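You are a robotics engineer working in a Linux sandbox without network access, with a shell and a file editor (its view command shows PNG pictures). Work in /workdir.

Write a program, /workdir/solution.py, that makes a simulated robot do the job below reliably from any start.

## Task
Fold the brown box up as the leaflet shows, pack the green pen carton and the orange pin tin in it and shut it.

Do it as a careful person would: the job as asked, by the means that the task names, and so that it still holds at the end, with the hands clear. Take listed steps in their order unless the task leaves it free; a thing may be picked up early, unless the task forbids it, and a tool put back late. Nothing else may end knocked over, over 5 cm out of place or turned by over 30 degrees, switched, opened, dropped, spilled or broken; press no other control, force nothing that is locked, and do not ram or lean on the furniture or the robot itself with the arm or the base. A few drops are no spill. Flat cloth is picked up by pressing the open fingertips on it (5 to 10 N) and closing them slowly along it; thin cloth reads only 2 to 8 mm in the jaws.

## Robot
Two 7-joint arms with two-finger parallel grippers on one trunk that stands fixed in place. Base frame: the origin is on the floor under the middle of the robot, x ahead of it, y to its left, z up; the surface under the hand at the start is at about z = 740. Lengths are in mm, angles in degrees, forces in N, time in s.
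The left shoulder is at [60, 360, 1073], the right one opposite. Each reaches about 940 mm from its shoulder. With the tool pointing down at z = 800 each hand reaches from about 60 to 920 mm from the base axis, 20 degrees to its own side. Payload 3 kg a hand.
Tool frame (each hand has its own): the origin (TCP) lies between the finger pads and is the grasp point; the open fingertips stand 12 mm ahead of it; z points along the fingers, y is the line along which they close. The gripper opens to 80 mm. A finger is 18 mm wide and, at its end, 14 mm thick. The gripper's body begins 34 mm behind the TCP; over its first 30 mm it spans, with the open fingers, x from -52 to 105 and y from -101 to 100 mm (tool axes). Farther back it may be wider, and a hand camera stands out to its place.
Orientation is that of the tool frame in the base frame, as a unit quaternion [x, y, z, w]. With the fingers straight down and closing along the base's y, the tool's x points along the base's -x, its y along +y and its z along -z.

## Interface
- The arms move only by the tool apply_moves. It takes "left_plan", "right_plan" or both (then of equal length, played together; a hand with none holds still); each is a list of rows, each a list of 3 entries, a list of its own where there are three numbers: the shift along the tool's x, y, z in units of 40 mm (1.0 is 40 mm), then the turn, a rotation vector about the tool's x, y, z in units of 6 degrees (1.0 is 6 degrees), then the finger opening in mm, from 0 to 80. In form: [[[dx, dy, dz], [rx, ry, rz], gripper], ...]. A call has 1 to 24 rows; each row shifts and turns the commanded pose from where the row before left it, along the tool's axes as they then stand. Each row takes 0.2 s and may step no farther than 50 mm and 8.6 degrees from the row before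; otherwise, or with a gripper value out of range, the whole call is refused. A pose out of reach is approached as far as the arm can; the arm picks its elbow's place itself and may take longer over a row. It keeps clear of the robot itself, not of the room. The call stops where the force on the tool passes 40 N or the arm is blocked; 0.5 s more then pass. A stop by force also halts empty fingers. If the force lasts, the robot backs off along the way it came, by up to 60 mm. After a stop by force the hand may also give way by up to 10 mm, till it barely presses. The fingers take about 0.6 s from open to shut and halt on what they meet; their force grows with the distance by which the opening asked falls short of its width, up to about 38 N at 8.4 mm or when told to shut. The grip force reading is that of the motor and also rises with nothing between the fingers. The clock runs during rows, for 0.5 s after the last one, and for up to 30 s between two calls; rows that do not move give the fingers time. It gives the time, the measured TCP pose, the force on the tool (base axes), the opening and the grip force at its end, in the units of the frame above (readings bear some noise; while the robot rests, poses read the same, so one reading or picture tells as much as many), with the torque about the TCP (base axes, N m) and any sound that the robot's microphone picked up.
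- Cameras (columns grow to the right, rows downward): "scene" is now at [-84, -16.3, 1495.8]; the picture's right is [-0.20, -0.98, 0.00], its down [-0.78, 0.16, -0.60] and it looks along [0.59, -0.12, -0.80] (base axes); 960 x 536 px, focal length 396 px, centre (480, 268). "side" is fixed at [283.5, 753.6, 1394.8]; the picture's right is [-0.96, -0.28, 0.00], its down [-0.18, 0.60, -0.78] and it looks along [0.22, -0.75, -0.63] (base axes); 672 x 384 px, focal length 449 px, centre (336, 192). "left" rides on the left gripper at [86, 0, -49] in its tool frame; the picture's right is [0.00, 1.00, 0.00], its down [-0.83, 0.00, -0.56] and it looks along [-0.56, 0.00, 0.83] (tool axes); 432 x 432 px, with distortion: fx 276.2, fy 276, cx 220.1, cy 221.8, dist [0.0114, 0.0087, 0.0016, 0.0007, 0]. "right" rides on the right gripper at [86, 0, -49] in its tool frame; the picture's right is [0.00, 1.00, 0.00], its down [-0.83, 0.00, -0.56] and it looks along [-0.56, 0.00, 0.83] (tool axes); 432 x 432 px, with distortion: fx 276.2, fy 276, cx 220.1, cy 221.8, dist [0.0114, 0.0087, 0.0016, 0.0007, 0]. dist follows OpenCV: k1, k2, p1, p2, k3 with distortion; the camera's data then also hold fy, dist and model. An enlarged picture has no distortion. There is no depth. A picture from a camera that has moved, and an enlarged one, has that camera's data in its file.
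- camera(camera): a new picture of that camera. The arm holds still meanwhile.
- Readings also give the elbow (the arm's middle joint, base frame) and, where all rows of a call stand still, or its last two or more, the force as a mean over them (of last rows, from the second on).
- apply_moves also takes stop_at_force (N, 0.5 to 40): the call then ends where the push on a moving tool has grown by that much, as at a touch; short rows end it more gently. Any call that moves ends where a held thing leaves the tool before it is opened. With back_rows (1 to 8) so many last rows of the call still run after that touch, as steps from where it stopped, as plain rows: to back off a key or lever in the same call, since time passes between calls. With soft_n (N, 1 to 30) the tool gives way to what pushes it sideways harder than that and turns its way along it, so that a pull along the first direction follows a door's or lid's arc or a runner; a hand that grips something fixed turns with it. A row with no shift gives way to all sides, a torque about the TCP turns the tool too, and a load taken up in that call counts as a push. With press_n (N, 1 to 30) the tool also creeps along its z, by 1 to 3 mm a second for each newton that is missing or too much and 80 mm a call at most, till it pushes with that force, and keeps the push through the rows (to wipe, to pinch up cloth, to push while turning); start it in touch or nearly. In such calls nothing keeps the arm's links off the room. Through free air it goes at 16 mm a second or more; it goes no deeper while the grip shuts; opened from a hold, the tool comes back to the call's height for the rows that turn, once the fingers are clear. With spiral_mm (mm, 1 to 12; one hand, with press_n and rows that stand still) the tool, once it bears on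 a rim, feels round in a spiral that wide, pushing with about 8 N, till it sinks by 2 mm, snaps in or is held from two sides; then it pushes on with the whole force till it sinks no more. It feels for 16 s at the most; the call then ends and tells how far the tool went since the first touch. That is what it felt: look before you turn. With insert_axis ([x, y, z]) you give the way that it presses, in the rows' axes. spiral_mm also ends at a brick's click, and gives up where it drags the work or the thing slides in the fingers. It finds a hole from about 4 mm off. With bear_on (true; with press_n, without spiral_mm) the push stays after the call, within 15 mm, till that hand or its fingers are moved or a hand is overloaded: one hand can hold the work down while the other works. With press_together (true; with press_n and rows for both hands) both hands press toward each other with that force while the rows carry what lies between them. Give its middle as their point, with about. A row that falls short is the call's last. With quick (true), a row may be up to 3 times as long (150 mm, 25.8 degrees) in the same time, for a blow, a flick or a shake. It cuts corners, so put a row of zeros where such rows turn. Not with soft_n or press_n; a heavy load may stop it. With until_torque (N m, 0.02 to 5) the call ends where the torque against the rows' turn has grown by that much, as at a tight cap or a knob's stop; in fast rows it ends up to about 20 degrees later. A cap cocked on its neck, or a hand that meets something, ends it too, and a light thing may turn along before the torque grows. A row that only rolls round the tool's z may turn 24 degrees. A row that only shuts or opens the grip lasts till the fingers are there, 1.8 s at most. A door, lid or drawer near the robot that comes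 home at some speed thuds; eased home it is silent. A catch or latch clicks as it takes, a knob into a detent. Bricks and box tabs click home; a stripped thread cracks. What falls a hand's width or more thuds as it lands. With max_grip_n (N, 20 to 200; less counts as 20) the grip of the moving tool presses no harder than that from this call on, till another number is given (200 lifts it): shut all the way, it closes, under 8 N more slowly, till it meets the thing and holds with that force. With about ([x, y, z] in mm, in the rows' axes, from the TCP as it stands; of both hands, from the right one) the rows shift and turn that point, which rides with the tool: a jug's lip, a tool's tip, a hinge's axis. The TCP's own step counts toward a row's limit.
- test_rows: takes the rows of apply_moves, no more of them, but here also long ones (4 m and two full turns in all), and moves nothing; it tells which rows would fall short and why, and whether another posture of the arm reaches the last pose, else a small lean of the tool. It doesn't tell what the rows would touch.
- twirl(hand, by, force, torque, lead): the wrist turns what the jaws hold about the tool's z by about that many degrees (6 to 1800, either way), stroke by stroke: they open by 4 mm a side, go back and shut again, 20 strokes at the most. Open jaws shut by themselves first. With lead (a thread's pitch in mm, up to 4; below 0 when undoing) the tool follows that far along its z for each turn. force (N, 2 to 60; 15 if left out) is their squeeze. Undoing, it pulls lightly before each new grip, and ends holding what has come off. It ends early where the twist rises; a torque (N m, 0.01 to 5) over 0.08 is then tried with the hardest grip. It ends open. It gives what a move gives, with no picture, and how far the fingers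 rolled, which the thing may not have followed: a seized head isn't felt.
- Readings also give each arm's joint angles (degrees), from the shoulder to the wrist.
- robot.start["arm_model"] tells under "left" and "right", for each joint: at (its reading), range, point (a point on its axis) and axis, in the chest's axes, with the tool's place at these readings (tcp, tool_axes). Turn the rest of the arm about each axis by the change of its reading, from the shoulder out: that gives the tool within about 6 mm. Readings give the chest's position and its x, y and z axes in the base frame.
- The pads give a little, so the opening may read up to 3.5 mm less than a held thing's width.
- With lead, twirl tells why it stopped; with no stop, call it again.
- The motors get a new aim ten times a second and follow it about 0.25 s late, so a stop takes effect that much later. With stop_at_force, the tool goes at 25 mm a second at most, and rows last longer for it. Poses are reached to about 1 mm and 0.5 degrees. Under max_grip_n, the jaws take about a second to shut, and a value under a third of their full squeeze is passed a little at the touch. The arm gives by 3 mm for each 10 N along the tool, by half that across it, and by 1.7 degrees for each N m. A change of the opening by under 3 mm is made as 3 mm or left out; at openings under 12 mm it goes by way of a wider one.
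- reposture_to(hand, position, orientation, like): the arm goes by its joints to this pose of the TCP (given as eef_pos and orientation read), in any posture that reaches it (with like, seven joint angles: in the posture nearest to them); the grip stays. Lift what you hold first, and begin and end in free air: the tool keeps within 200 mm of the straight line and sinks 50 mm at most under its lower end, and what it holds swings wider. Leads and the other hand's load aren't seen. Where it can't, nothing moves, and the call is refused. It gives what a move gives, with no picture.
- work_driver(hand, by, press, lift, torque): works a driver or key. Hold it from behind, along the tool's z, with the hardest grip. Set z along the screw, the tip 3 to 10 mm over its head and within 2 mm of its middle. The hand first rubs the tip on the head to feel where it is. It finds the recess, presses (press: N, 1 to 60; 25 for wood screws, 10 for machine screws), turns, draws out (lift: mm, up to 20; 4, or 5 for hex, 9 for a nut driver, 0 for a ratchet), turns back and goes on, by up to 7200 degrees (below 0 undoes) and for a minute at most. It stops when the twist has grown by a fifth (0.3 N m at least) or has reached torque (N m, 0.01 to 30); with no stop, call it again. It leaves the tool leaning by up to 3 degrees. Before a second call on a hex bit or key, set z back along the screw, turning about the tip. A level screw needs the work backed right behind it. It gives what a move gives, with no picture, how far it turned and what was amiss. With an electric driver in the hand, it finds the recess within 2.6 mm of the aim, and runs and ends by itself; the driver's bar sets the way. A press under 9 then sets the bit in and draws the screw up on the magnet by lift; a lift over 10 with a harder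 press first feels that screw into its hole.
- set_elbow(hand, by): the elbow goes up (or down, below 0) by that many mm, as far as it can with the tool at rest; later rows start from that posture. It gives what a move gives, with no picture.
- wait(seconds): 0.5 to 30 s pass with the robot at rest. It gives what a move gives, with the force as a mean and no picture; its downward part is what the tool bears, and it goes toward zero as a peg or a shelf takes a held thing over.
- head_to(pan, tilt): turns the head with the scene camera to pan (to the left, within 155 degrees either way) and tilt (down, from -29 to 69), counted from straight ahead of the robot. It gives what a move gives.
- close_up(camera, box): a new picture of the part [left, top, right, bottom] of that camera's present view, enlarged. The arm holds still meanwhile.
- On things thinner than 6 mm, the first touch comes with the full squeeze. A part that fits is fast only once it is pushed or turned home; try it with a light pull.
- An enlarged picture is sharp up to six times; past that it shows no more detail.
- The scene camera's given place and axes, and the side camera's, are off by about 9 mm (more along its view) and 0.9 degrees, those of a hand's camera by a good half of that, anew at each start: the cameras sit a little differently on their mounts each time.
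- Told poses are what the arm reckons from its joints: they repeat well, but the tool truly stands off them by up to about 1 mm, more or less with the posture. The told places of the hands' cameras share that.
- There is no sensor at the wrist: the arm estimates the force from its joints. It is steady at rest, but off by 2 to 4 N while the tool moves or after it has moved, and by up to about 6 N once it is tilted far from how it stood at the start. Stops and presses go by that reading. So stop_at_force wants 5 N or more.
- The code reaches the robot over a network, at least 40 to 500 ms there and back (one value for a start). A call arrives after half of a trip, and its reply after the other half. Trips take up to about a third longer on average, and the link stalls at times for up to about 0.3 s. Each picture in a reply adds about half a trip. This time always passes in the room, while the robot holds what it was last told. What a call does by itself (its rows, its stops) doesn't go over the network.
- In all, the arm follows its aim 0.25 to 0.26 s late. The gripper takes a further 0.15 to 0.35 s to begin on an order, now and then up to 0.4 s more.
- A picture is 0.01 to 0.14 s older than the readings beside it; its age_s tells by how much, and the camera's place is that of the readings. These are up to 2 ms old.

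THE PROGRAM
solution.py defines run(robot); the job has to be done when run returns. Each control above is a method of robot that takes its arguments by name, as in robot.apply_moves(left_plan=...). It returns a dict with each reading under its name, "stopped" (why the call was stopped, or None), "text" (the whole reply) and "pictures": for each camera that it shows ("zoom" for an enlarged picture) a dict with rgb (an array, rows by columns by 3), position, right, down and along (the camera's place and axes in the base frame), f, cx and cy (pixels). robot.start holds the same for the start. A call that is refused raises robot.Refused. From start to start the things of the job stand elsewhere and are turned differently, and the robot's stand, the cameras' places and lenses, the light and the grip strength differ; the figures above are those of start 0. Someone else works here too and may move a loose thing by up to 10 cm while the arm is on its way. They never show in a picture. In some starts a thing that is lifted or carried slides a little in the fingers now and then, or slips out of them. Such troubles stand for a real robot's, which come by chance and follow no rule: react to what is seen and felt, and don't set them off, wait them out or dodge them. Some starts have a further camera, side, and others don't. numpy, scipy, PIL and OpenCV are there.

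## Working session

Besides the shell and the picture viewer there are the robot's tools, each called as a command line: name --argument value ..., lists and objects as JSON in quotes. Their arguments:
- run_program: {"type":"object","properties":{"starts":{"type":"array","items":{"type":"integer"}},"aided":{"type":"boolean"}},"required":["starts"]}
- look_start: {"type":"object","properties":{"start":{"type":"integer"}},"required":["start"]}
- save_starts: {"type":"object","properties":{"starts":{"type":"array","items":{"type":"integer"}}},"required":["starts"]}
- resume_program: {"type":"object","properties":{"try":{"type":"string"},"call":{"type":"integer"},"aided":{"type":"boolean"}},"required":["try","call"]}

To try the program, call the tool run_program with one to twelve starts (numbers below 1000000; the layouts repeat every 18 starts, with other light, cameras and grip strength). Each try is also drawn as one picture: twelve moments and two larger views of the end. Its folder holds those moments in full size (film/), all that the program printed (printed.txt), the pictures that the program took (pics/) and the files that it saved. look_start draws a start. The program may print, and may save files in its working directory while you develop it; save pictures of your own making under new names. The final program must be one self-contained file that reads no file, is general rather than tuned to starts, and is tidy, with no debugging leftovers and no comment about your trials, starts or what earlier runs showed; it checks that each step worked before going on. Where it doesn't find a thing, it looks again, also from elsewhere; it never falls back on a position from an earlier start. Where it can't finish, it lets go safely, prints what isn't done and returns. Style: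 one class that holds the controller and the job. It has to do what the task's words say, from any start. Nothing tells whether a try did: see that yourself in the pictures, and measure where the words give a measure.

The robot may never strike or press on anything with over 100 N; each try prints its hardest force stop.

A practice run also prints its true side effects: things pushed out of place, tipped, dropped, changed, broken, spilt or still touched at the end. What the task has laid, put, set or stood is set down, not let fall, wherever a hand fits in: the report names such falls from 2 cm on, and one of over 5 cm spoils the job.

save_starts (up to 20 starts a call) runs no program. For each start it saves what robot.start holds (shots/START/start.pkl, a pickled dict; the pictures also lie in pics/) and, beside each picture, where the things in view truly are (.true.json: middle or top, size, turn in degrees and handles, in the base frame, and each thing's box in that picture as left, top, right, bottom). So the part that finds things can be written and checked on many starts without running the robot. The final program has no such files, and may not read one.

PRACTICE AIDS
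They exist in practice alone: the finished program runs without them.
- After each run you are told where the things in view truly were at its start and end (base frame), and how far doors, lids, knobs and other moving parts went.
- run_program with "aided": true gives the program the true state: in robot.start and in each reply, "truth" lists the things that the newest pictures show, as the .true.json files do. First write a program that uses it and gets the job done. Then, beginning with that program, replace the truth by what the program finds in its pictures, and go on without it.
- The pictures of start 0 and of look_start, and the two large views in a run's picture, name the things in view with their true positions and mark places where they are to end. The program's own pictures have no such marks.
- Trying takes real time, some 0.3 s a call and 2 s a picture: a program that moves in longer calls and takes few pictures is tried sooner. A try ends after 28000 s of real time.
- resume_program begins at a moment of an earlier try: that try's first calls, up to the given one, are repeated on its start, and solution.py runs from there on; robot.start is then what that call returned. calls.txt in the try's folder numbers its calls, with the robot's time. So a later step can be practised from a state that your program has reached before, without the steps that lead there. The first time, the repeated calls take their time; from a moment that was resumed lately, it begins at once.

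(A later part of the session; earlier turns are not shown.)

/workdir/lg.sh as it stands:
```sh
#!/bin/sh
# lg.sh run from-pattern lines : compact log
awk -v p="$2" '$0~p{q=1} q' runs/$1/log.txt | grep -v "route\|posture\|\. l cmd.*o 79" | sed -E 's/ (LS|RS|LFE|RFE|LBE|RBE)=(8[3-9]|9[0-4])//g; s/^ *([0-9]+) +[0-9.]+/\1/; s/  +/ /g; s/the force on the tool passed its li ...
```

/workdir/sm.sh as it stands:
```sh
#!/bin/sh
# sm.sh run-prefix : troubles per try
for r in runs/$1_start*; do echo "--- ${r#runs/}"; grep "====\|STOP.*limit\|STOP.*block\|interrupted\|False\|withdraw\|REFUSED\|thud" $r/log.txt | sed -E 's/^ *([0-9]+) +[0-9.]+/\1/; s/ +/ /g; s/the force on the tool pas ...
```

View /workdir/m0.png

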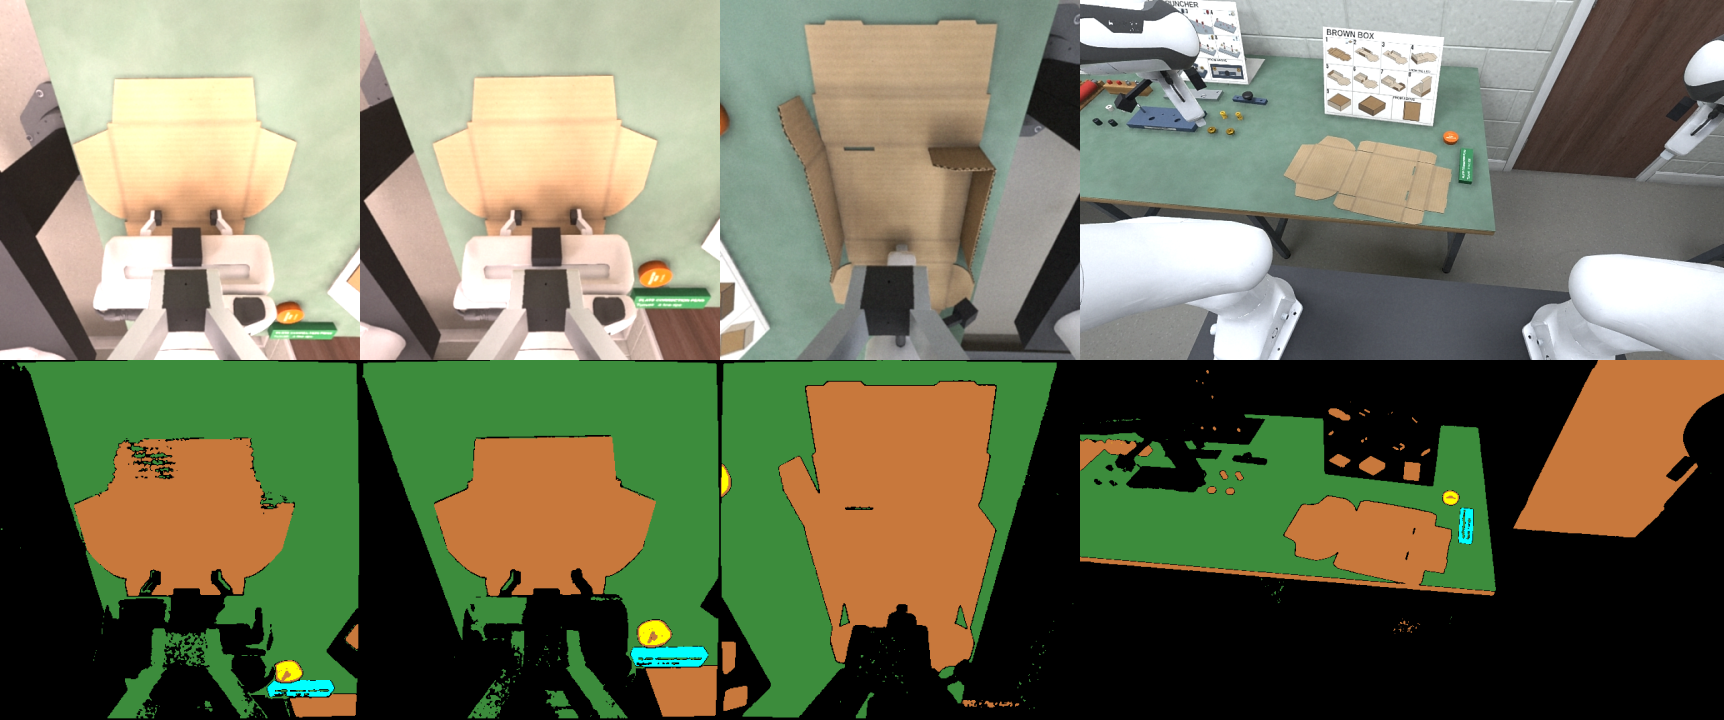

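run_program --starts '[496,502,489,505,510,515,524,529,535]' --aided true

```text
start 496: the program ran to its end; ended at 1018 s after 521 calls; force stops 1, the hardest at 40 N; side effects: none; picture: runs/085_start496/film.png
truly, at the start (base frame, mm): brown box middle [418.0, 260.0, 742.0], turned -17.0 degrees; green pen carton middle [424.0, -39.0, 749.0], turned -98.0 degrees; brown box inside top [419.0, 262.0, 743.0], turned -17.0 degrees; orange pin tin middle [518.0, -19.0, 749.0], turned -121.0 degrees; brown box back wall middle [451.0, 365.0, 742.0], turned to -0.1 degrees (shut 90.0, open 0.0); brown box lid middle [482.0, 464.0, 742.0], turned to 0.1 degrees (shut 90.0, open 0.0); brown box left back ear middle [337.0, 398.0, 742.0], turned to -0.0 degrees (shut 90.0, open 0.0); brown box left lid wing middle [379.0, 499.0, 742.0], turned to -0.0 degrees (shut 90.0, open 0.0); brown box right back ear middle [564.0, 328.0, 742.0], turned to -0.0 degrees (shut 90.0, open 0.0); brown box right lid wing middle [586.0, 435.0, 742.0], turned to -0.0 degrees (shut 90.0, open 0.0); brown box left side middle [305.0, 296.0, 742.0], turned to -0.0 degrees (shut 90.0, open 0.0); brown box lid flap middle [511.0, 559.0, 741.0], turned to -0.0 degrees (shut 90.0, open 0.0); brown box right side middle [532.0, 225.0, 742.0], turned to -0.0 degrees (shut 90.0, open 0.0); brown box right front ear middle [500.0, 122.0, 742.0], turned to 0.0 degrees (shut 90.0, open 0.0); brown box inner wall middle [368.0, 98.0, 742.0], turned to 0.0 degrees (shut 90.0, open 0.0); brown box wall top middle [377.0, 127.0, 742.0], turned to -0.0 degrees (shut 90.0, open 0.0)
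truly, at the end (base frame, mm): brown box middle [438.0, -30.0, 741.0], turned 2.0 degrees; green pen carton middle [440.0, -44.0, 752.0], turned -178.0 degrees; brown box inside top [438.0, -28.0, 743.0], turned 2.0 degrees; orange pin tin middle [440.0, 10.0, 752.0], turned -151.0 degrees; thumb nut middle [580.0, 800.0, 747.0], turned 90.0 degrees
truly, parts that move: brown box back wall turns from 90 (shut) to 0 (open) degrees: -0.1 at the start, -0.3 to 91.1 on the way, 87.8 at the end; brown box lid turns from 90 (shut) to 0 (open) degrees: 0.1 at the start, -0.6 to 94.3 on the way, 94.3 at the end; brown box left back ear turns from 90 (shut) to 0 (open) degrees: -0 at the start, -50.4 to 161.6 on the way, 89.5 at the end; brown box left lid wing turns from 90 (shut) to 0 (open) degrees: -0 at the start, -0 to 162.8 on the way, 95.1 at the end; brown box right back ear turns from 90 (shut) to 0 (open) degrees: -0 at the start, -37 to 162.3 on the way, 89.5 at the end; brown box right lid wing turns from 90 (shut) to 0 (open) degrees: -0 at the start, -0 to 162.3 on the way, 94.8 at the end; brown box left side turns from 90 (shut) to 0 (open) degrees: -0 at the start, -0 to 152.6 on the way, 90.9 at the end; brown box lid flap turns from 90 (shut) to 0 (open) degrees: -0 at the start, -0 to 128.6 on the way, 85.5 at the end
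The box is folded, packed and shut.
calls 521 t 1017.7

start 502: the program ran to its end; ended at 1090 s after 493 calls; force stops 0; side effects: none; picture: runs/085_start502/film.png
truly, at the start (base frame, mm): brown box middle [478.0, 103.0, 741.0], turned -8.0 degrees; green pen carton middle [551.0, -151.0, 749.0], turned -4.0 degrees; brown box inside top [478.0, 105.0, 743.0], turned -8.0 degrees; orange pin tin middle [674.0, -100.0, 749.0], turned 89.0 degrees; brown box back wall middle [494.0, 211.0, 741.0], turned to -0.0 degrees (shut 90.0, open 0.0); brown box lid middle [509.0, 314.0, 741.0], turned to 0.0 degrees (shut 90.0, open 0.0); brown box right back ear middle [611.0, 192.0, 741.0], turned to 0.0 degrees (shut 90.0, open 0.0); brown box left back ear middle [376.0, 227.0, 741.0], turned to 0.0 degrees (shut 90.0, open 0.0); brown box right lid wing middle [617.0, 302.0, 741.0], turned to 0.0 degrees (shut 90.0, open 0.0); brown box left lid wing middle [403.0, 334.0, 741.0], turned to 0.0 degrees (shut 90.0, open 0.0); brown box right side middle [596.0, 86.0, 741.0], turned to 0.0 degrees (shut 90.0, open 0.0); brown box left side middle [360.0, 121.0, 741.0], turned to 0.0 degrees (shut 90.0, open 0.0); brown box lid flap middle [524.0, 413.0, 741.0], turned to 0.0 degrees (shut 90.0, open 0.0); brown box right front ear middle [580.0, -20.0, 741.0], turned to -0.0 degrees (shut 90.0, open 0.0); brown box front wall middle [462.0, -5.0, 741.0], turned to -0.0 degrees (shut 90.0, open 0.0); brown box inner wall middle [453.0, -65.0, 741.0], turned to -0.0 degrees (shut 90.0, open 0.0)
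truly, at the end (base frame, mm): brown box middle [480.0, -109.0, 741.0], turned 0.0 degrees; green pen carton middle [481.0, -125.0, 752.0], turned 0.0 degrees; brown box inside top [480.0, -107.0, 743.0], turned 0.0 degrees; orange pin tin middle [481.0, -69.0, 752.0], turned 148.0 degrees; thumb nut middle [630.0, 700.0, 747.0], turned 90.0 degrees; brown box wall top middle [480.0, -188.0, 796.0], turned to 91.7 degrees (shut 90.0, open 0.0)
truly, parts that move: brown box back wall turns from 90 (shut) to 0 (open) degrees: -0 at the start, -0.5 to 91.1 on the way, 87.9 at the end; brown box lid turns from 90 (shut) to 0 (open) degrees: 0 at the start, -0.7 to 94.6 on the way, 94.6 at the end; brown box right back ear turns from 90 (shut) to 0 (open) degrees: 0 at the start, -32.5 to 160.9 on the way, 89.5 at the end; brown box left back ear turns from 90 (shut) to 0 (open) degrees: 0 at the start, -49.2 to 160.1 on the way, 89.5 at the end; brown box right lid wing turns from 90 (shut) to 0 (open) degrees: 0 at the start, 0 to 164 on the way, 96 at the end; brown box left lid wing turns from 90 (shut) to 0 (open) degrees: 0 at the start, 0 to 164.6 on the way, 96.6 at the end; brown box right side turns from 90 (shut) to 0 (open) degrees: 0 at the start, 0 to 148.1 on the way, 90.4 at the end; brown box left side turns from 90 (shut) to 0 (open) degrees: 0 at the start, 0 to 152.2 on the way, 91.4 at the end
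The box is folded, packed and shut.
calls 493 t 1089.7

start 489: the program ran to its end; ended at 1021 s after 488 calls; force stops 1, the hardest at 43 N; side effects: none; picture: runs/085_start489/film.png
truly, at the start (base frame, mm): brown box middle [418.0, 165.0, 742.0], turned 2.0 degrees; green pen carton middle [498.0, -8.0, 752.0], turned -163.0 degrees; brown box inside top [418.0, 167.0, 743.0], turned 2.0 degrees; orange pin tin middle [511.0, -100.0, 749.0], turned 87.0 degrees; brown box back wall middle [414.0, 274.0, 741.0], turned to 0.0 degrees (shut 90.0, open 0.0); brown box right back ear middle [533.0, 276.0, 741.0], turned to 0.0 degrees (shut 90.0, open 0.0); brown box right side middle [537.0, 169.0, 742.0], turned to 0.0 degrees (shut 90.0, open 0.0); brown box lid middle [411.0, 378.0, 741.0], turned to 0.0 degrees (shut 90.0, open 0.0); brown box right lid wing middle [519.0, 385.0, 741.0], turned to 0.0 degrees (shut 90.0, open 0.0); brown box left back ear middle [296.0, 268.0, 741.0], turned to 0.0 degrees (shut 90.0, open 0.0); brown box left side middle [299.0, 161.0, 742.0], turned to -0.0 degrees (shut 90.0, open 0.0); brown box front wall middle [422.0, 56.0, 741.0], turned to -0.0 degrees (shut 90.0, open 0.0); brown box right front ear middle [541.0, 61.0, 741.0], turned to -0.0 degrees (shut 90.0, open 0.0); brown box inner wall middle [424.0, -6.0, 741.0], turned to 0.0 degrees (shut 90.0, open 0.0); brown box left lid wing middle [303.0, 378.0, 741.0], turned to 0.0 degrees (shut 90.0, open 0.0); brown box wall top middle [423.0, 25.0, 741.0], turned to -0.0 degrees (shut 90.0, open 0.0)
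truly, at the end (base frame, mm): brown box middle [471.0, 59.0, 741.0], turned 2.0 degrees; green pen carton middle [472.0, 44.0, 752.0], turned -178.0 degrees; brown box inside top [471.0, 60.0, 743.0], turned 2.0 degrees; orange pin tin middle [470.0, 101.0, 752.0], turned 58.0 degrees; thumb nut middle [580.0, 800.0, 747.0], turned 90.0 degrees
truly, parts that move: brown box back wall turns from 90 (shut) to 0 (open) degrees: 0 at the start, -1.4 to 91.3 on the way, 87.8 at the end; brown box right back ear turns from 90 (shut) to 0 (open) degrees: 0 at the start, -31.7 to 160.9 on the way, 89.5 at the end; brown box right side turns from 90 (shut) to 0 (open) degrees: 0 at the start, 0 to 147.9 on the way, 90.1 at the end; brown box lid turns from 90 (shut) to 0 (open) degrees: 0 at the start, -0.6 to 93 on the way, 93 at the end; brown box right lid wing turns from 90 (shut) to 0 (open) degrees: 0 at the start, 0 to 161.4 on the way, 94 at the end; brown box left back ear turns from 90 (shut) to 0 (open) degrees: 0 at the start, -42.5 to 160.3 on the way, 89.5 at the end; brown box left side turns from 90 (shut) to 0 (open) degrees: -0 at the start, -0.1 to 150.5 on the way, 90.5 at the end; brown box front wall turns from 90 (shut) to 0 (open) degrees: -0 at the start, -0 to 90.6 on the way, 89.5 at the end
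The box is folded, packed and shut.
calls 488 t 1021.2

start 505: the program ran to its end; ended at 1064 s after 458 calls; force stops 0; side effects: none; picture: runs/085_start505/film.png
truly, at the start (base frame, mm): brown box middle [479.0, 23.0, 741.0], turned 1.0 degrees; green pen carton middle [638.0, -214.0, 749.0], turned 41.0 degrees; brown box inside top [479.0, 24.0, 743.0], turned 1.0 degrees; orange pin tin middle [756.0, -207.0, 749.0], turned 170.0 degrees; brown box back wall middle [477.0, 132.0, 741.0], turned to -0.0 degrees (shut 90.0, open 0.0); brown box lid middle [475.0, 236.0, 741.0], turned to 0.0 degrees (shut 90.0, open 0.0); brown box inner wall middle [483.0, -148.0, 741.0], turned to -0.0 degrees (shut 90.0, open 0.0); brown box right lid wing middle [583.0, 242.0, 741.0], turned to 0.0 degrees (shut 90.0, open 0.0); brown box right back ear middle [596.0, 133.0, 741.0], turned to 0.0 degrees (shut 90.0, open 0.0); brown box wall top middle [482.0, -117.0, 741.0], turned to -0.0 degrees (shut 90.0, open 0.0); brown box lid flap middle [473.0, 335.0, 741.0], turned to 0.0 degrees (shut 90.0, open 0.0); brown box left lid wing middle [367.0, 237.0, 741.0], turned to 0.0 degrees (shut 90.0, open 0.0); brown box front wall middle [482.0, -87.0, 741.0], turned to -0.0 degrees (shut 90.0, open 0.0); brown box left back ear middle [358.0, 128.0, 741.0], turned to 0.0 degrees (shut 90.0, open 0.0); brown box right front ear middle [601.0, -82.0, 741.0], turned to -0.0 degrees (shut 90.0, open 0.0); brown box right side middle [599.0, 25.0, 741.0], turned to -0.0 degrees (shut 90.0, open 0.0)
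truly, at the end (base frame, mm): brown box middle [488.0, -136.0, 741.0], turned -1.0 degrees; green pen carton middle [489.0, -145.0, 752.0], turned 0.0 degrees; brown box inside top [488.0, -134.0, 743.0], turned -1.0 degrees; orange pin tin middle [490.0, -86.0, 752.0], turned -147.0 degrees; thumb nut middle [680.0, 600.0, 747.0], turned 90.0 degrees; brown box wall top middle [486.0, -214.0, 797.0], turned to 84.4 degrees (shut 90.0, open 0.0); brown box left front ear middle [425.0, -213.0, 768.0], turned to 89.6 degrees (shut 90.0, open 0.0); brown box front wall middle [486.0, -218.0, 769.0], turned to 89.5 degrees (shut 90.0, open 0.0); brown box inner wall middle [486.0, -211.0, 770.0], turned to 94.8 degrees (shut 90.0, open 0.0)
truly, parts that move: brown box back wall turns from 90 (shut) to 0 (open) degrees: -0 at the start, -0.3 to 90.9 on the way, 87.9 at the end; brown box lid turns from 90 (shut) to 0 (open) degrees: 0 at the start, -0.7 to 94.5 on the way, 94.5 at the end; brown box inner wall turns from 90 (shut) to 0 (open) degrees: -0 at the start, -0 to 126.6 on the way, 94.8 at the end; brown box right lid wing turns from 90 (shut) to 0 (open) degrees: 0 at the start, 0 to 162.6 on the way, 94.7 at the end; brown box right back ear turns from 90 (shut) to 0 (open) degrees: 0 at the start, -27.4 to 162.3 on the way, 89.5 at the end; brown box wall top turns from 90 (shut) to 0 (open) degrees: -0 at the start, -0 to 90.8 on the way, 84.4 at the end; brown box lid flap turns from 90 (shut) to 0 (open) degrees: 0 at the start, 0 to 108.1 on the way, 85.3 at the end; brown box left lid wing turns from 90 (shut) to 0 (open) degrees: 0 at the start, -0.1 to 163.6 on the way, 95.1 at the end
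The box is folded, packed and shut.
calls 458 t 1063.4

start 510: the program ran to its end; ended at 977 s after 505 calls; force stops 0; side effects: none; picture: runs/085_start510/film.png
truly, at the start (base frame, mm): brown box middle [535.0, 148.0, 741.0], turned 23.0 degrees; green pen carton middle [533.0, -15.0, 752.0], turned -170.0 degrees; brown box inside top [534.0, 149.0, 743.0], turned 23.0 degrees; orange pin tin middle [704.0, 22.0, 751.0], turned -156.0 degrees; brown box lid middle [450.0, 343.0, 741.0], turned to 0.0 degrees (shut 90.0, open 0.0); brown box back wall middle [491.0, 248.0, 741.0], turned to 0.0 degrees (shut 90.0, open 0.0); brown box right lid wing middle [548.0, 389.0, 741.0], turned to 0.0 degrees (shut 90.0, open 0.0); brown box right back ear middle [601.0, 294.0, 741.0], turned to 0.0 degrees (shut 90.0, open 0.0); brown box left lid wing middle [350.0, 304.0, 741.0], turned to 0.0 degrees (shut 90.0, open 0.0); brown box lid flap middle [411.0, 435.0, 741.0], turned to 0.0 degrees (shut 90.0, open 0.0); brown box left back ear middle [383.0, 199.0, 741.0], turned to 0.0 degrees (shut 90.0, open 0.0); brown box inner wall middle [602.0, -9.0, 741.0], turned to 0.0 degrees (shut 90.0, open 0.0); brown box right side middle [644.0, 195.0, 741.0], turned to 0.0 degrees (shut 90.0, open 0.0); brown box wall top middle [590.0, 19.0, 741.0], turned to 0.0 degrees (shut 90.0, open 0.0); brown box left front ear middle [468.0, 2.0, 741.0], turned to -0.0 degrees (shut 90.0, open 0.0); brown box left side middle [425.0, 100.0, 742.0], turned to 0.0 degrees (shut 90.0, open 0.0)
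truly, at the end (base frame, mm): brown box middle [598.0, -14.0, 741.0], turned 16.0 degrees; green pen carton middle [602.0, -24.0, 752.0], turned -164.0 degrees; orange pin tin middle [587.0, 30.0, 752.0], turned -94.0 degrees
truly, parts that move: brown box lid turns from 90 (shut) to 0 (open) degrees: 0 at the start, -0.7 to 94.2 on the way, 94.2 at the end; brown box back wall turns from 90 (shut) to 0 (open) degrees: 0 at the start, -0.3 to 90.7 on the way, 87.8 at the end; brown box right lid wing turns from 90 (shut) to 0 (open) degrees: 0 at the start, 0 to 160.3 on the way, 92.5 at the end; brown box right back ear turns from 90 (shut) to 0 (open) degrees: 0 at the start, -33.5 to 164.3 on the way, 89.5 at the end; brown box left lid wing turns from 90 (shut) to 0 (open) degrees: 0 at the start, 0 to 161 on the way, 93.7 at the end; brown box lid flap turns from 90 (shut) to 0 (open) degrees: 0 at the start, 0 to 126.8 on the way, 85.6 at the end; brown box left back ear turns from 90 (shut) to 0 (open) degrees: 0 at the start, -46 to 161.5 on the way, 89.5 at the end; brown box inner wall turns from 90 (shut) to 0 (open) degrees: 0 at the start, 0 to 127.6 on the way, 95 at the end
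The box is folded, packed and shut.
calls 505 t 976.9

start 515: the program ran to its end; ended at 1056 s after 527 calls; force stops 0; side effects: none; picture: runs/085_start515/film.png
truly, at the start (base frame, mm): brown box middle [427.0, 126.0, 742.0], turned 6.0 degrees; green pen carton middle [414.0, -157.0, 749.0], turned 171.0 degrees; brown box inside top [426.0, 127.0, 743.0], turned 6.0 degrees; orange pin tin middle [575.0, -66.0, 749.0], turned -119.0 degrees; brown box right side middle [545.0, 139.0, 742.0], turned to -0.0 degrees (shut 90.0, open 0.0); brown box right back ear middle [533.0, 246.0, 742.0], turned to -0.0 degrees (shut 90.0, open 0.0); brown box back wall middle [415.0, 234.0, 742.0], turned to -0.1 degrees (shut 90.0, open 0.0); box leaflet middle [721.0, 205.0, 873.0], turned -91.0 degrees; brown box right front ear middle [557.0, 32.0, 742.0], turned to 0.0 degrees (shut 90.0, open 0.0); brown box front wall middle [438.0, 17.0, 742.0], turned to 0.0 degrees (shut 90.0, open 0.0); brown box right lid wing middle [511.0, 353.0, 742.0], turned to -0.0 degrees (shut 90.0, open 0.0); brown box lid middle [403.0, 338.0, 742.0], turned to 0.1 degrees (shut 90.0, open 0.0); brown box left side middle [308.0, 113.0, 742.0], turned to -0.0 degrees (shut 90.0, open 0.0); brown box wall top middle [442.0, -14.0, 742.0], turned to -0.0 degrees (shut 90.0, open 0.0); brown box left back ear middle [297.0, 220.0, 742.0], turned to -0.0 degrees (shut 90.0, open 0.0); brown box inner wall middle [445.0, -44.0, 742.0], turned to 0.0 degrees (shut 90.0, open 0.0)
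truly, at the end (base frame, mm): brown box middle [431.0, -164.0, 741.0], turned 0.0 degrees; green pen carton middle [432.0, -177.0, 752.0], turned 179.0 degrees; brown box inside top [431.0, -162.0, 743.0], turned 0.0 degrees; orange pin tin middle [432.0, -121.0, 752.0], turned -132.0 degrees; thumb nut middle [580.0, 650.0, 747.0], turned 90.0 degrees; brown box wall top middle [430.0, -243.0, 796.0], turned to 94.1 degrees (shut 90.0, open 0.0); brown box front wall middle [430.0, -246.0, 769.0], turned to 89.5 degrees (shut 90.0, open 0.0); brown box left front ear middle [369.0, -242.0, 769.0], turned to 89.6 degrees (shut 90.0, open 0.0); die spring middle [660.0, 650.0, 752.0], turned 90.0 degrees; brown box inner wall middle [430.0, -239.0, 769.0], turned to 85.1 degrees (shut 90.0, open 0.0); brown box lid flap middle [430.0, -234.0, 767.0], turned to 85.2 degrees (shut 90.0, open 0.0); brown box right front ear middle [492.0, -243.0, 768.0], turned to 89.6 degrees (shut 90.0, open 0.0)
truly, parts that move: brown box right side turns from 90 (shut) to 0 (open) degrees: -0 at the start, -0 to 147.6 on the way, 91.2 at the end; brown box right back ear turns from 90 (shut) to 0 (open) degrees: -0 at the start, -30.3 to 162.7 on the way, 89.5 at the end; brown box back wall turns from 90 (shut) to 0 (open) degrees: -0.1 at the start, -0.4 to 90.9 on the way, 87.9 at the end; brown box right front ear turns from 90 (shut) to 0 (open) degrees: 0 at the start, -30.3 to 157.1 on the way, 89.6 at the end; brown box front wall turns from 90 (shut) to 0 (open) degrees: 0 at the start, 0 to 90.5 on the way, 89.5 at the end; brown box right lid wing turns from 90 (shut) to 0 (open) degrees: -0 at the start, -0 to 160.3 on the way, 93.2 at the end; brown box lid turns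 from 90 (shut) to 0 (open) degrees: 0.1 at the start, -0.7 to 94.6 on the way, 94.5 at the end; brown box left side turns from 90 (shut) to 0 (open) degrees: -0 at the start, -0 to 152 on the way, 90.9 at the end
The box is folded, packed and shut.
calls 527 t 1056.4

start 524: the program ran to its end; ended at 1043 s after 470 calls; force stops 0; side effects: none; picture: runs/085_start524/film.png
truly, at the start (base frame, mm): brown box middle [463.0, 215.0, 741.0], turned -18.0 degrees; green pen carton middle [331.0, -43.0, 749.0], turned -58.0 degrees; brown box inside top [463.0, 217.0, 743.0], turned -18.0 degrees; orange pin tin middle [500.0, -65.0, 749.0], turned -158.0 degrees; brown box back wall middle [497.0, 319.0, 741.0], turned to -0.0 degrees (shut 90.0, open 0.0); brown box lid middle [530.0, 418.0, 741.0], turned to 0.0 degrees (shut 90.0, open 0.0); brown box left back ear middle [383.0, 355.0, 741.0], turned to 0.0 degrees (shut 90.0, open 0.0); brown box right back ear middle [610.0, 280.0, 741.0], turned to 0.0 degrees (shut 90.0, open 0.0); brown box left lid wing middle [428.0, 455.0, 741.0], turned to 0.0 degrees (shut 90.0, open 0.0); brown box right lid wing middle [633.0, 387.0, 741.0], turned to 0.0 degrees (shut 90.0, open 0.0); brown box left side middle [350.0, 252.0, 741.0], turned to 0.0 degrees (shut 90.0, open 0.0); brown box right side middle [576.0, 178.0, 741.0], turned to 0.0 degrees (shut 90.0, open 0.0); brown box lid flap middle [561.0, 512.0, 741.0], turned to 0.0 degrees (shut 90.0, open 0.0); brown box front wall middle [429.0, 111.0, 741.0], turned to -0.0 degrees (shut 90.0, open 0.0); box leaflet middle [776.0, 148.0, 873.0], turned -79.0 degrees; brown box right front ear middle [542.0, 76.0, 741.0], turned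 to -0.0 degrees (shut 90.0, open 0.0)
truly, at the end (base frame, mm): brown box middle [380.0, 20.0, 741.0], turned 2.0 degrees; green pen carton middle [384.0, 3.0, 752.0], turned -178.0 degrees; brown box inside top [380.0, 21.0, 743.0], turned 2.0 degrees; orange pin tin middle [380.0, 58.0, 752.0], turned -112.0 degrees; thumb nut middle [530.0, 750.0, 747.0], turned 90.0 degrees; die spring middle [610.0, 750.0, 752.0], turned 90.0 degrees
truly, parts that move: brown box back wall turns from 90 (shut) to 0 (open) degrees: -0 at the start, -0.2 to 90.6 on the way, 87.8 at the end; brown box lid turns from 90 (shut) to 0 (open) degrees: 0 at the start, -0.6 to 94.1 on the way, 94.1 at the end; brown box left back ear turns from 90 (shut) to 0 (open) degrees: 0 at the start, -29.8 to 161.9 on the way, 89.5 at the end; brown box right back ear turns from 90 (shut) to 0 (open) degrees: 0 at the start, -41.3 to 164.2 on the way, 89.5 at the end; brown box left lid wing turns from 90 (shut) to 0 (open) degrees: 0 at the start, 0 to 163.4 on the way, 95.6 at the end; brown box right lid wing turns from 90 (shut) to 0 (open) degrees: 0 at the start, 0 to 163.7 on the way, 95.7 at the end; brown box left side turns from 90 (shut) to 0 (open) degrees: 0 at the start, 0 to 147.4 on the way, 91.4 at the end; brown box right side turns from 90 (shut) to 0 (open) degrees: 0 at the start, 0 to 150.2 on the way, 90.7 at the end
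The box is folded, packed and shut.
calls 470 t 1043.3

start 529: the program ran to its end; ended at 904 s after 460 calls; force stops 0; side effects: none; picture: runs/085_start529/film.png
truly, at the start (base frame, mm): brown box middle [574.0, 239.0, 742.0], turned 0.0 degrees; green pen carton middle [522.0, -152.0, 749.0], turned -51.0 degrees; brown box inside top [574.0, 241.0, 743.0], turned 0.0 degrees; orange pin tin middle [551.0, -39.0, 749.0], turned 173.0 degrees; brown box back wall middle [574.0, 348.0, 742.0], turned to -0.1 degrees (shut 90.0, open 0.0); brown box left back ear middle [455.0, 347.0, 742.0], turned to -0.0 degrees (shut 90.0, open 0.0); brown box left side middle [455.0, 239.0, 742.0], turned to -0.0 degrees (shut 90.0, open 0.0); brown box lid middle [574.0, 452.0, 742.0], turned to 0.1 degrees (shut 90.0, open 0.0); brown box left lid wing middle [466.0, 456.0, 742.0], turned to -0.0 degrees (shut 90.0, open 0.0); brown box right back ear middle [693.0, 346.0, 742.0], turned to -0.0 degrees (shut 90.0, open 0.0); brown box front wall middle [574.0, 130.0, 742.0], turned to 0.0 degrees (shut 90.0, open 0.0); brown box right side middle [693.0, 239.0, 742.0], turned to -0.0 degrees (shut 90.0, open 0.0); brown box left front ear middle [455.0, 131.0, 742.0], turned to 0.0 degrees (shut 90.0, open 0.0); brown box inner wall middle [574.0, 68.0, 742.0], turned to 0.0 degrees (shut 90.0, open 0.0); brown box wall top middle [574.0, 99.0, 742.0], turned to -0.0 degrees (shut 90.0, open 0.0); brown box right lid wing middle [682.0, 455.0, 742.0], turned to -0.0 degrees (shut 90.0, open 0.0)
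truly, at the end (base frame, mm): brown box middle [502.0, -22.0, 741.0], turned 1.0 degrees; green pen carton middle [504.0, -39.0, 752.0], turned -179.0 degrees; brown box inside top [502.0, -20.0, 743.0], turned 1.0 degrees; orange pin tin middle [503.0, 15.0, 752.0], turned 139.0 degrees; thumb nut middle [680.0, 700.0, 747.0], turned 90.0 degrees
truly, parts that move: brown box back wall turns from 90 (shut) to 0 (open) degrees: -0.1 at the start, -0.3 to 90.6 on the way, 87.8 at the end; brown box left back ear turns from 90 (shut) to 0 (open) degrees: -0 at the start, -42.4 to 161.3 on the way, 89.5 at the end; brown box left side turns from 90 (shut) to 0 (open) degrees: -0 at the start, -0 to 150.5 on the way, 90.8 at the end; brown box lid turns from 90 (shut) to 0 (open) degrees: 0.1 at the start, -0.6 to 94.2 on the way, 94.2 at the end; brown box left lid wing turns from 90 (shut) to 0 (open) degrees: -0 at the start, -0 to 161 on the way, 93.5 at the end; brown box right back ear turns from 90 (shut) to 0 (open) degrees: -0 at the start, -27.9 to 161.8 on the way, 89.5 at the end; brown box front wall turns from 90 (shut) to 0 (open) degrees: 0 at the start, 0 to 90.5 on the way, 89.5 at the end; brown box right side turns from 90 (shut) to 0 (open) degrees: -0 at the start, -0 to 146.9 on the way, 90.8 at the end
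The box is folded, packed and shut.
calls 460 t 904.2

start 535: the program ran to its end; ended at 1209 s after 545 calls; force stops 1, the hardest at 40 N; side effects: none; picture: runs/085_start535/film.png
truly, at the start (base frame, mm): brown box middle [410.0, 121.0, 741.0], turned -18.0 degrees; green pen carton middle [497.0, -131.0, 749.0], turned -155.0 degrees; brown box inside top [410.0, 123.0, 743.0], turned -18.0 degrees; orange pin tin middle [640.0, -177.0, 749.0], turned -40.0 degrees; brown box back wall middle [443.0, 225.0, 741.0], turned to -0.0 degrees (shut 90.0, open 0.0); brown box right back ear middle [556.0, 188.0, 741.0], turned to 0.0 degrees (shut 90.0, open 0.0); brown box right side middle [523.0, 85.0, 741.0], turned to -0.0 degrees (shut 90.0, open 0.0); brown box lid middle [474.0, 324.0, 741.0], turned to 0.0 degrees (shut 90.0, open 0.0); brown box right lid wing middle [578.0, 295.0, 741.0], turned to 0.0 degrees (shut 90.0, open 0.0); brown box left back ear middle [329.0, 259.0, 741.0], turned to 0.0 degrees (shut 90.0, open 0.0); brown box right front ear middle [491.0, -17.0, 741.0], turned to -0.0 degrees (shut 90.0, open 0.0); brown box left side middle [296.0, 157.0, 741.0], turned to -0.0 degrees (shut 90.0, open 0.0); brown box front wall middle [377.0, 17.0, 741.0], turned to -0.0 degrees (shut 90.0, open 0.0); brown box left lid wing middle [372.0, 360.0, 741.0], turned to 0.0 degrees (shut 90.0, open 0.0); box leaflet middle [779.0, 276.0, 873.0], turned -71.0 degrees; brown box lid flap middle [504.0, 419.0, 741.0], turned to 0.0 degrees (shut 90.0, open 0.0)
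truly, at the end (base frame, mm): brown box middle [431.0, -51.0, 741.0], turned 3.0 degrees; green pen carton middle [431.0, -65.0, 752.0], turned -177.0 degrees; brown box inside top [431.0, -49.0, 743.0], turned 3.0 degrees; orange pin tin middle [431.0, -14.0, 752.0], turned 13.0 degrees; thumb nut middle [580.0, 700.0, 747.0], turned 90.0 degrees; die spring middle [660.0, 700.0, 752.0], turned 90.0 degrees
truly, parts that move: brown box back wall turns from 90 (shut) to 0 (open) degrees: -0 at the start, -0.1 to 90.6 on the way, 87.9 at the end; brown box right back ear turns from 90 (shut) to 0 (open) degrees: 0 at the start, -31.1 to 161.8 on the way, 89.5 at the end; brown box right side turns from 90 (shut) to 0 (open) degrees: -0 at the start, -0 to 147.7 on the way, 90.8 at the end; brown box lid turns from 90 (shut) to 0 (open) degrees: 0 at the start, -0.4 to 94.6 on the way, 94.6 at the end; brown box right lid wing turns from 90 (shut) to 0 (open) degrees: 0 at the start, 0 to 163.5 on the way, 95.7 at the end; brown box left back ear turns from 90 (shut) to 0 (open) degrees: 0 at the start, -45.5 to 161.6 on the way, 89.5 at the end; brown box right front ear turns from 90 (shut) to 0 (open) degrees: -0 at the start, -31.1 to 156.9 on the way, 89.6 at the end; brown box left side turns from 90 (shut) to 0 (open) degrees: -0 at the start, -0.1 to 151.3 on the way, 90.8 at the end
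The box is folded, packed and shut.
calls 545 t 1209.0
```

```bash
cd /workdir; ./sm.sh 085; grep -h MODE runs/085_start*/log.txt | cut -c1-80
```

```text
--- 085_start489
[0@0] [1@23] [2@25] [3@84] [4@121] [5@155] [6@210] [7@244] [8@269] [9@296] [10@334] [11@365] [12@385] [13@403] 
   418 > withdraw [13@430] 
   452 STOP row 5 (left hand): LIMIT at 43 N 
   460 => False [13@460] 
--- 085_start496
[0@0] [1@23] [2@25] [3@92] [4@127] [5@161] [6@224] [7@258] [8@282] [9@318] [10@356] [11@387] [12@407] 
   423 => False [12@423] 
   431 interrupted: the orange pin tin isn't well in the fingers 
   431 > withdraw [12@437] [13@463] 
   478 STOP row 2 (right hand): LIMIT at 40 N 
   479 > withdraw [13@491] 
--- 085_start502
[0@0] [1@23] [2@25] [3@68] [4@104] [5@138] [6@210] [7@244] [8@268] [9@305] [10@330] [11@361] [12@381] [13@399] 
   414 > withdraw [13@426] 
   455 => False [13@455] 
--- 085_start505
[0@0] [1@23] [2@25] [3@55] [4@79] [5@113] [6@176] [7@210] [8@235] [9@275] [10@300] [11@331] [12@351] [13@369] 
   388 > withdraw [13@400] 
   416 > withdraw [13@428] 
--- 085_start510
[0@0] [1@23] [2@25] [3@89] [4@126] [5@160] [6@226] [7@260] [8@284] [9@322] [10@348] [11@379] [12@399] [13@417] 
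   436 > withdraw [13@448] 
   477 => False [13@477] 
--- 085_start515
[0@0] [1@23] [2@25] [3@80] [4@117] [5@163] [6@220] [7@254] [8@278] [9@317] [10@342] [11@382] [12@402] 
   421 => False [12@421] [13@439] 
   458 > withdraw [13@470] 
   499 => False [13@499] 
--- 085_start524
[0@0] [1@23] [2@25] [3@80] [4@117] [5@151] [6@206] [7@240] [8@264] [9@300] [10@338] [11@369] [12@389] [13@407] 
   428 > withdraw [13@440] 
--- 085_start529
[0@0] [1@23] [2@25] [3@80] [4@117] [5@151] [6@206] [7@240] [8@264] [9@291] [10@328] [11@359] [12@379] [13@397] 
   418 > withdraw [13@430] 
--- 085_start535
[0@0] [1@23] [2@25] [3@67] [4@94] [5@128] 
   159 interrupted: the right hand falls short 
   160 > withdraw [5@172] 
   241 STOP row 3 (left hand): LIMIT at 40 N [6@257] [7@291] [8@315] [9@342] [10@380] [11@411] 
   419 interrupted: the green pen carton isn't well in the fingers 
   419 > withdraw [11@425] [12@448] 
   464 => False [12@464] [13@482] 
   503 > withdraw [13@515] 
 418  867.8 MODE 0 /workdir/runs/085_start489
 445  921.7 MODE 0 /workdir/runs/085_start489
 473  983.3 MODE 0 /workdir/runs/085_start489
 479  930.7 MODE 0 /workdir/runs/085_start496
 506  982.4 MODE 0 /workdir/runs/085_start496
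 414  907.9 MODE 0 /workdir/runs/085_start502
 441  963.6 MODE 0 /workdir/runs/085_start502
 478 1051.1 MODE 0 /workdir/runs/085_start502
 384  886.2 MODE 1 /workdir/runs/085_start505
 415  961.1 MODE 1 /workdir/runs/085_start505
 443 1022.5 MODE 1 /workdir/runs/085_start505
 432  820.3 MODE 1 /workdir/runs/085_start510
 463  886.4 MODE 1 /workdir/runs/085_start510
 490  942.0 MODE 1 /workdir/runs/085_start510
 454  898.0 MODE 1 /workdir/runs/085_start515
 485  962.5 MODE 1 /workdir/runs/085_start515
 512 1020.7 MODE 1 /workdir/runs/085_start515
 422  931.1 MODE 2 /workdir/runs/085_start524
 455 1004.4 MODE 2 /workdir/runs/085_start524
 412  806.5 MODE 2 /workdir/runs/085_start529
 445  868.4 MODE 2 /workdir/runs/085_start529
 497 1095.1 MODE 2 /workdir/runs/085_start535
 530 1170.2 MODE 2 /workdir/runs/085_start535
```

```bash
cd /workdir && ./lg.sh 085_start496 "==== 12" 42 150; echo; ./lg.sh 085_start515 "==== 12" 16 150; echo; ./lg.sh 085_start535 "==== 11" 48 150
```

```text
407 ==== 12 packing the orange pin tin
410 match right True est [439.5 -7.4 2.3] FW=91 WT=90 IW=90 BW=25 LF=64 LLW=99 RLW=98 | err [1.7 0.6 0.3] WT=82 IW=97 RLW=95 LLW=96
412 spot right tin [769.7 -72.3 146.1] 0.26079249307329083 true [767.0, -71.0, 749.0] 163.0
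412 > pick right orange pin tin
415 > lower right orange pin tin [np.float64(438.0533121239409), np.float64(28.591476331875175), np.float64(92.25817894339605)] 13 80
416 STOP row 3 (right hand): the held thing left the tool; the commanded pose [[2.0, 1.0, 1.0], [2.0, -1.0, 0.0]]
421 match right True est [439.4 -7.3 2.3] FW=91 WT=90 IW=90 BW=25 LF=64 LLW=99 RLW=98 | err [1.6 0.7 0.3] WT=82 IW=97 LLW=96
423 spot right tin [771.3 -72.2 25.7] 0.24789913238984235 true [769.0, -71.0, 749.0] 161.0
423 => False est [439.4 -7.3 2.3] FW=91 WT=90 IW=90 BW=25 LF=64 LLW=99 RLW=98 | err [1.5 0.7 0.2] WT=82 IW=97
423 ==== 12 packing the orange pin tin
426 match right True est [439.6 -7.1 2.2] FW=91 WT=90 IW=90 BW=25 LF=64 LLW=99 RLW=98 | err [1.8 0.9 0.2] WT=82 IW=97 LLW=96
428 spot right tin [771.5 -72.4 37.9] 0.25334218418821475 true [769.0, -71.0, 749.0] 161.0
428 > pick right orange pin tin
431 interrupted: the orange pin tin isn't well in the fingers
431 > withdraw
437 ==== 12 packing the orange pin tin
441 match right True est [439.4 -7.1 2.3] FW=91 WT=90 IW=90 BW=25 LF=64 LLW=99 RLW=98 | err [1.6 0.9 0.3] WT=82 IW=97 LLW=96
443 spot right tin [765.6 21.5 66.7] 0.29303050724607665 true [763.0, 22.0, 749.0] 161.0
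445 spot right tin [766.2 20.9 139.7] 0.2644563441929875 true [763.0, 22.0, 749.0] 161.0
445 > draw_near orange pin tin
450 spot right tin [738.3 6. -3.7] 0.24996447537721164 true [736.0, 7.0, 749.0] 161.0
450 > pick right orange pin tin
453 > lower right orange pin tin [np.float64(437.96379602093975), np.float64(28.909426772522817), np.float64(92.26281674181632)] 13 80
461 match right True est [439.3 -7.3 2.2] FW=91 WT=90 IW=90 BW=25 LF=64 LLW=99 RLW=98 | err [1.5 0.7 0.3] WT=82 IW=97 LLW=96
463 spot right tin [442.9 25.5 147.9] 0.4662428152116909 true [438.0, 27.0, 752.0] -151.0
463 => True est [439.3 -7.3 2.2] FW=91 WT=90 IW=90 BW=25 LF=64 LLW=99 RLW=98 | err [1.5 0.7 0.3] WT=82 IW=97 L=4
463 ==== 13 shutting the lid
466 match right True est [439.7 -7.7 2.4] FW=89 WT=89 IW=90 BW=26 LF=55 LLW=99 RLW=97 | err [1.9 0.2 0.4] LLW=96 WT=82 IW=97 L=4 LF=63
468 match right True est [439.3 -6.8 2.3] FW=90 WT=89 IW=90 BW=25 LF=55 LLW=99 RLW=98 | err [1.5 1.2 0.3] WT=82 IW=97 LLW=96
468 > hold right [ 0. -72.8 64.5] 60
470 . r cmd [ 0. -72.8 62.2] off [ 0.6 -0.7 2.2] a0.1 F [-0. -1. 14.] o 59.8 g0
471 . r cmd [ 0. -72.8 59.4] off [ 0.6 -0.7 4.8] a0.3 F [-2. -1. 20.] o 59.8 g1
475 ~ LF=74 
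476 ~ BW=88 L=12 LF=63 
477 ~ BW=91 L=48 LF=60 
478 STOP row 2 (right hand): LIMIT at 40 N (t [[2.0, 3.0, 4.0], [1.0, -2.0, 2.0]]
479 ~ L=52 LF=50 [438. -10. 2. 0.]
479 MODE 0 /workdir/runs/085_start496
479 > withdraw
485 ~ BW=84 L=39 
487 ~ BW=77 
488 ~ BW=64 L=33 LF=54 

402 ==== 12 packing the orange pin tin
405 match right True est [ 430.3 -138.9 0.2] FW=91 WT=90 IW=90 BW=26 LF=66 LLW=97 RLW=97 | err [1.1 0.7 0. ] RLW=94
407 spot right tin [ 732.9 -202.5 40.3] 0.24611759705098135 true [731.0, -202.0, 749.0] 162.0
407 > pick right orange pin tin
410 > lower right orange pin tin [np.float64(430.1741875519428), np.float64(-102.9181474734135), np.float64(90.19025193559091)] 13 80
412 STOP row 3 (right hand): the held thing left the tool; the commanded pose [[1.0, 1.0, -0.0], [-1.0, 2.0, 0.0]]
417 match right True est [ 430.2 -138.8 0.2] FW=90 WT=90 IW=90 BW=26 LF=66 LLW=98 RLW=97 | err [ 1. 0.8 -0. ] RLW=94
419 spot right tin [ 702.1 -198.1 3.8] 0.19961768218297615 true [701.0, -197.0, 749.0] -176.0
421 spot right tin [ 702.8 -197.8 145.1] 0.2669504611353749 true [701.0, -197.0, 749.0] -176.0
421 => False est [ 430.2 -138.8 0.2] FW=90 WT=90 IW=90 BW=26 LF=66 LLW=98 RLW=97 | err [1.1 0.8 0. ] RLW=94 L=4
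421 ==== 12 packing the orange pin tin
424 match right True est [ 430. -138.8 0.2] FW=90 WT=90 IW=90 BW=26 LF=66 LLW=97 RLW=97 | err [ 0.8 0.8 -0. ] RLW=94
426 spot right tin [ 702.8 -197.9 182.4] 0.2625925523632991 true [701.0, -197.0, 749.0] -176.0
426 > pick right orange pin tin
429 > lower right orange pin tin [np.float64(429.94512975987755), np.float64(-102.78099586875827), np.float64(90.16334049047526)] 13 80
437 match right True est [ 430.1 -139. 0.2] FW=90 WT=90 IW=90 BW=26 LF=66 LLW=97 RLW=97 | err [ 0.9 0.6 -0. ] RLW=94

411 ==== 11 packing the green pen carton
414 match right True est [432.5 -49.3 3.2] FW=91 WT=90 IW=90 BW=24 LF=65 LLW=98 RLW=100 | err [ 1.7 1.3 -0.1] WT=83 IW=96 RLW=96 LLW=94
416 spot right ton [ 722.5 -118. 90. ] 0.11650410891384667 true [721.0, -118.0, 749.0] -90.0
416 > pick right green pen carton
419 interrupted: the green pen carton isn't well in the fingers
419 > withdraw
425 ==== 11 packing the green pen carton
429 match right True est [432.4 -49.1 3.3] FW=91 WT=90 IW=90 BW=24 LF=65 LLW=98 RLW=100 | err [ 1.6 1.5 -0.1] WT=83 IW=96 RLW=96 LLW=94
431 spot right ton [ 644.1 -110.4 87.8] 2.0655491306891784 true [633.0, -109.0, 749.0] -90.0
433 spot right ton [ 635.6 -109.3 90.3] 0.11597482573953387 true [633.0, -109.0, 749.0] -90.0
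433 > pick right green pen carton
437 holds True 3112323454334656656566988879998878989878999999900000000 [72] [ 1. 1. 11.]
437 > lower right green pen carton [np.float64(433.3178522261338), np.float64(-66.09613207684171), np.float64(3.252406012973866)] 13 80
440 holds True 0000000000003535657665797979888878978778799999900000000 [72] [ 2. 0. 10.]
446 match right True est [432.4 -49.2 3.2] FW=91 WT=90 IW=90 BW=24 LF=65 LLW=98 RLW=100 | err [ 1.6 1.4 -0.1] WT=83 IW=96 RLW=96 LLW=94
448 spot right ton [435.2 -65.6 3.6] 0.571636394332381 true [431.0, -65.0, 752.0] -177.0
448 => True est [432.4 -49.2 3.2] FW=91 WT=90 IW=90 BW=24 LF=65 LLW=98 RLW=100 | err [ 1.6 1.4 -0.1] WT=83 IW=96 L=4 RLW=96
448 ==== 12 packing the orange pin tin
451 match right True est [432.5 -49.2 3.3] FW=91 WT=90 IW=90 BW=24 LF=65 LLW=98 RLW=100 | err [ 1.7 1.4 -0.1] WT=83 IW=96 RLW=96 LLW=94
453 spot right tin [722.2 9.1 181.7] 0.2408289336902682 true [719.0, 9.0, 749.0] -8.0
453 > pick right orange pin tin
456 > lower right orange pin tin [np.float64(430.4022858387924), np.float64(-13.270302394998374), np.float64(93.26817289567413)] 13 80
457 STOP row 3 (right hand): the held thing left the tool; the commanded pose [[1.0, -2.0, 0.0], [1.0, 1.0, 0.0]]
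462 match right True est [432.5 -49.1 3.2] FW=91 WT=90 IW=90 BW=24 LF=65 LLW=97 RLW=100 | err [ 1.7 1.5 -0.1] WT=83 IW=96 RLW=96
464 spot right tin [724.2 9.2 46.4] 0.24052519879853998 true [721.0, 9.0, 749.0] -5.0
464 => False est [432.5 -49.1 3.2] FW=91 WT=90 IW=90 BW=24 LF=65 LLW=97 RLW=100 | err [ 1.8 1.5 -0. ] RLW=96 WT=83 IW=96 L=4
464 ==== 12 packing the orange pin tin
467 match right True est [432.3 -49.1 3.3] FW=91 WT=90 IW=90 BW=23 LF=65 LLW=98 RLW=100 | err [ 1.5 1.5 -0. ] WT=83 IW=96 RLW=96 LLW=94
469 spot right tin [724.3 9.3 25.3] 0.2525622913630868 true [721.0, 9.0, 749.0] -5.0
469 > pick right orange pin tin
472 > lower right orange pin tin [np.float64(430.25544730998627), np.float64(-13.141354183216926), np.float64(93.27791881599752)] 13 80
480 match right True est [432.2 -49.2 3.2] FW=91 WT=90 IW=90 BW=23 LF=65 LLW=97 RLW=100 | err [ 1.4 1.4 -0.1] WT=83 IW=96 RLW=96
482 spot right tin [435.1 -14.2 136.4] 0.3872613259756532 true [430.0, -14.0, 752.0] 13.0
482 => True est [432.2 -49.2 3.2] FW=91 WT=90 IW=90 BW=23 LF=65 LLW=97 RLW=100 | err [ 1.4 1.4 -0.1] WT=83 IW=96 L=4 RLW=96
482 ==== 13 shutting the lid
485 match right True est [432.8 -50. 3.5] FW=90 WT=89 IW=90 BW=20 L=6 LF=56 LLW=97 RLW=99 | err [2. 0.7 0.3] WT=83 IW=96 LF=63
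487 match right True est [432.2 -48.5 3.3] FW=90 WT=89 IW=90 BW=21 L=6 LF=56 LLW=97 RLW=99 | err [ 1.4 2.1 -0. ] WT=83 IW=96
487 > hold right [ 0. -72.8 64.5] 60
489 . r cmd [ -0. -72.8 62.2] off [-0.1 -0.2 2.8] a0.2 F [-2. -0. 9.] o 59.7 g0
490 . r cmd [ -0. -72.8 60. ] off [-0.1 -0.2 4.8] a0.3 F [-5. 0. 19.] o 59.7 g0
494 ~ LF=76 
495 ~ BW=88 L=13 LF=63 
496 ~ BW=91 L=48 LF=60 
497 ~ L=51 LF=50 
497 MODE 2 /workdir/runs/085_start535
498 ~ L=67 
500 ~ BW=86 L=74 LF=86 
501 ~ LF=89 
```

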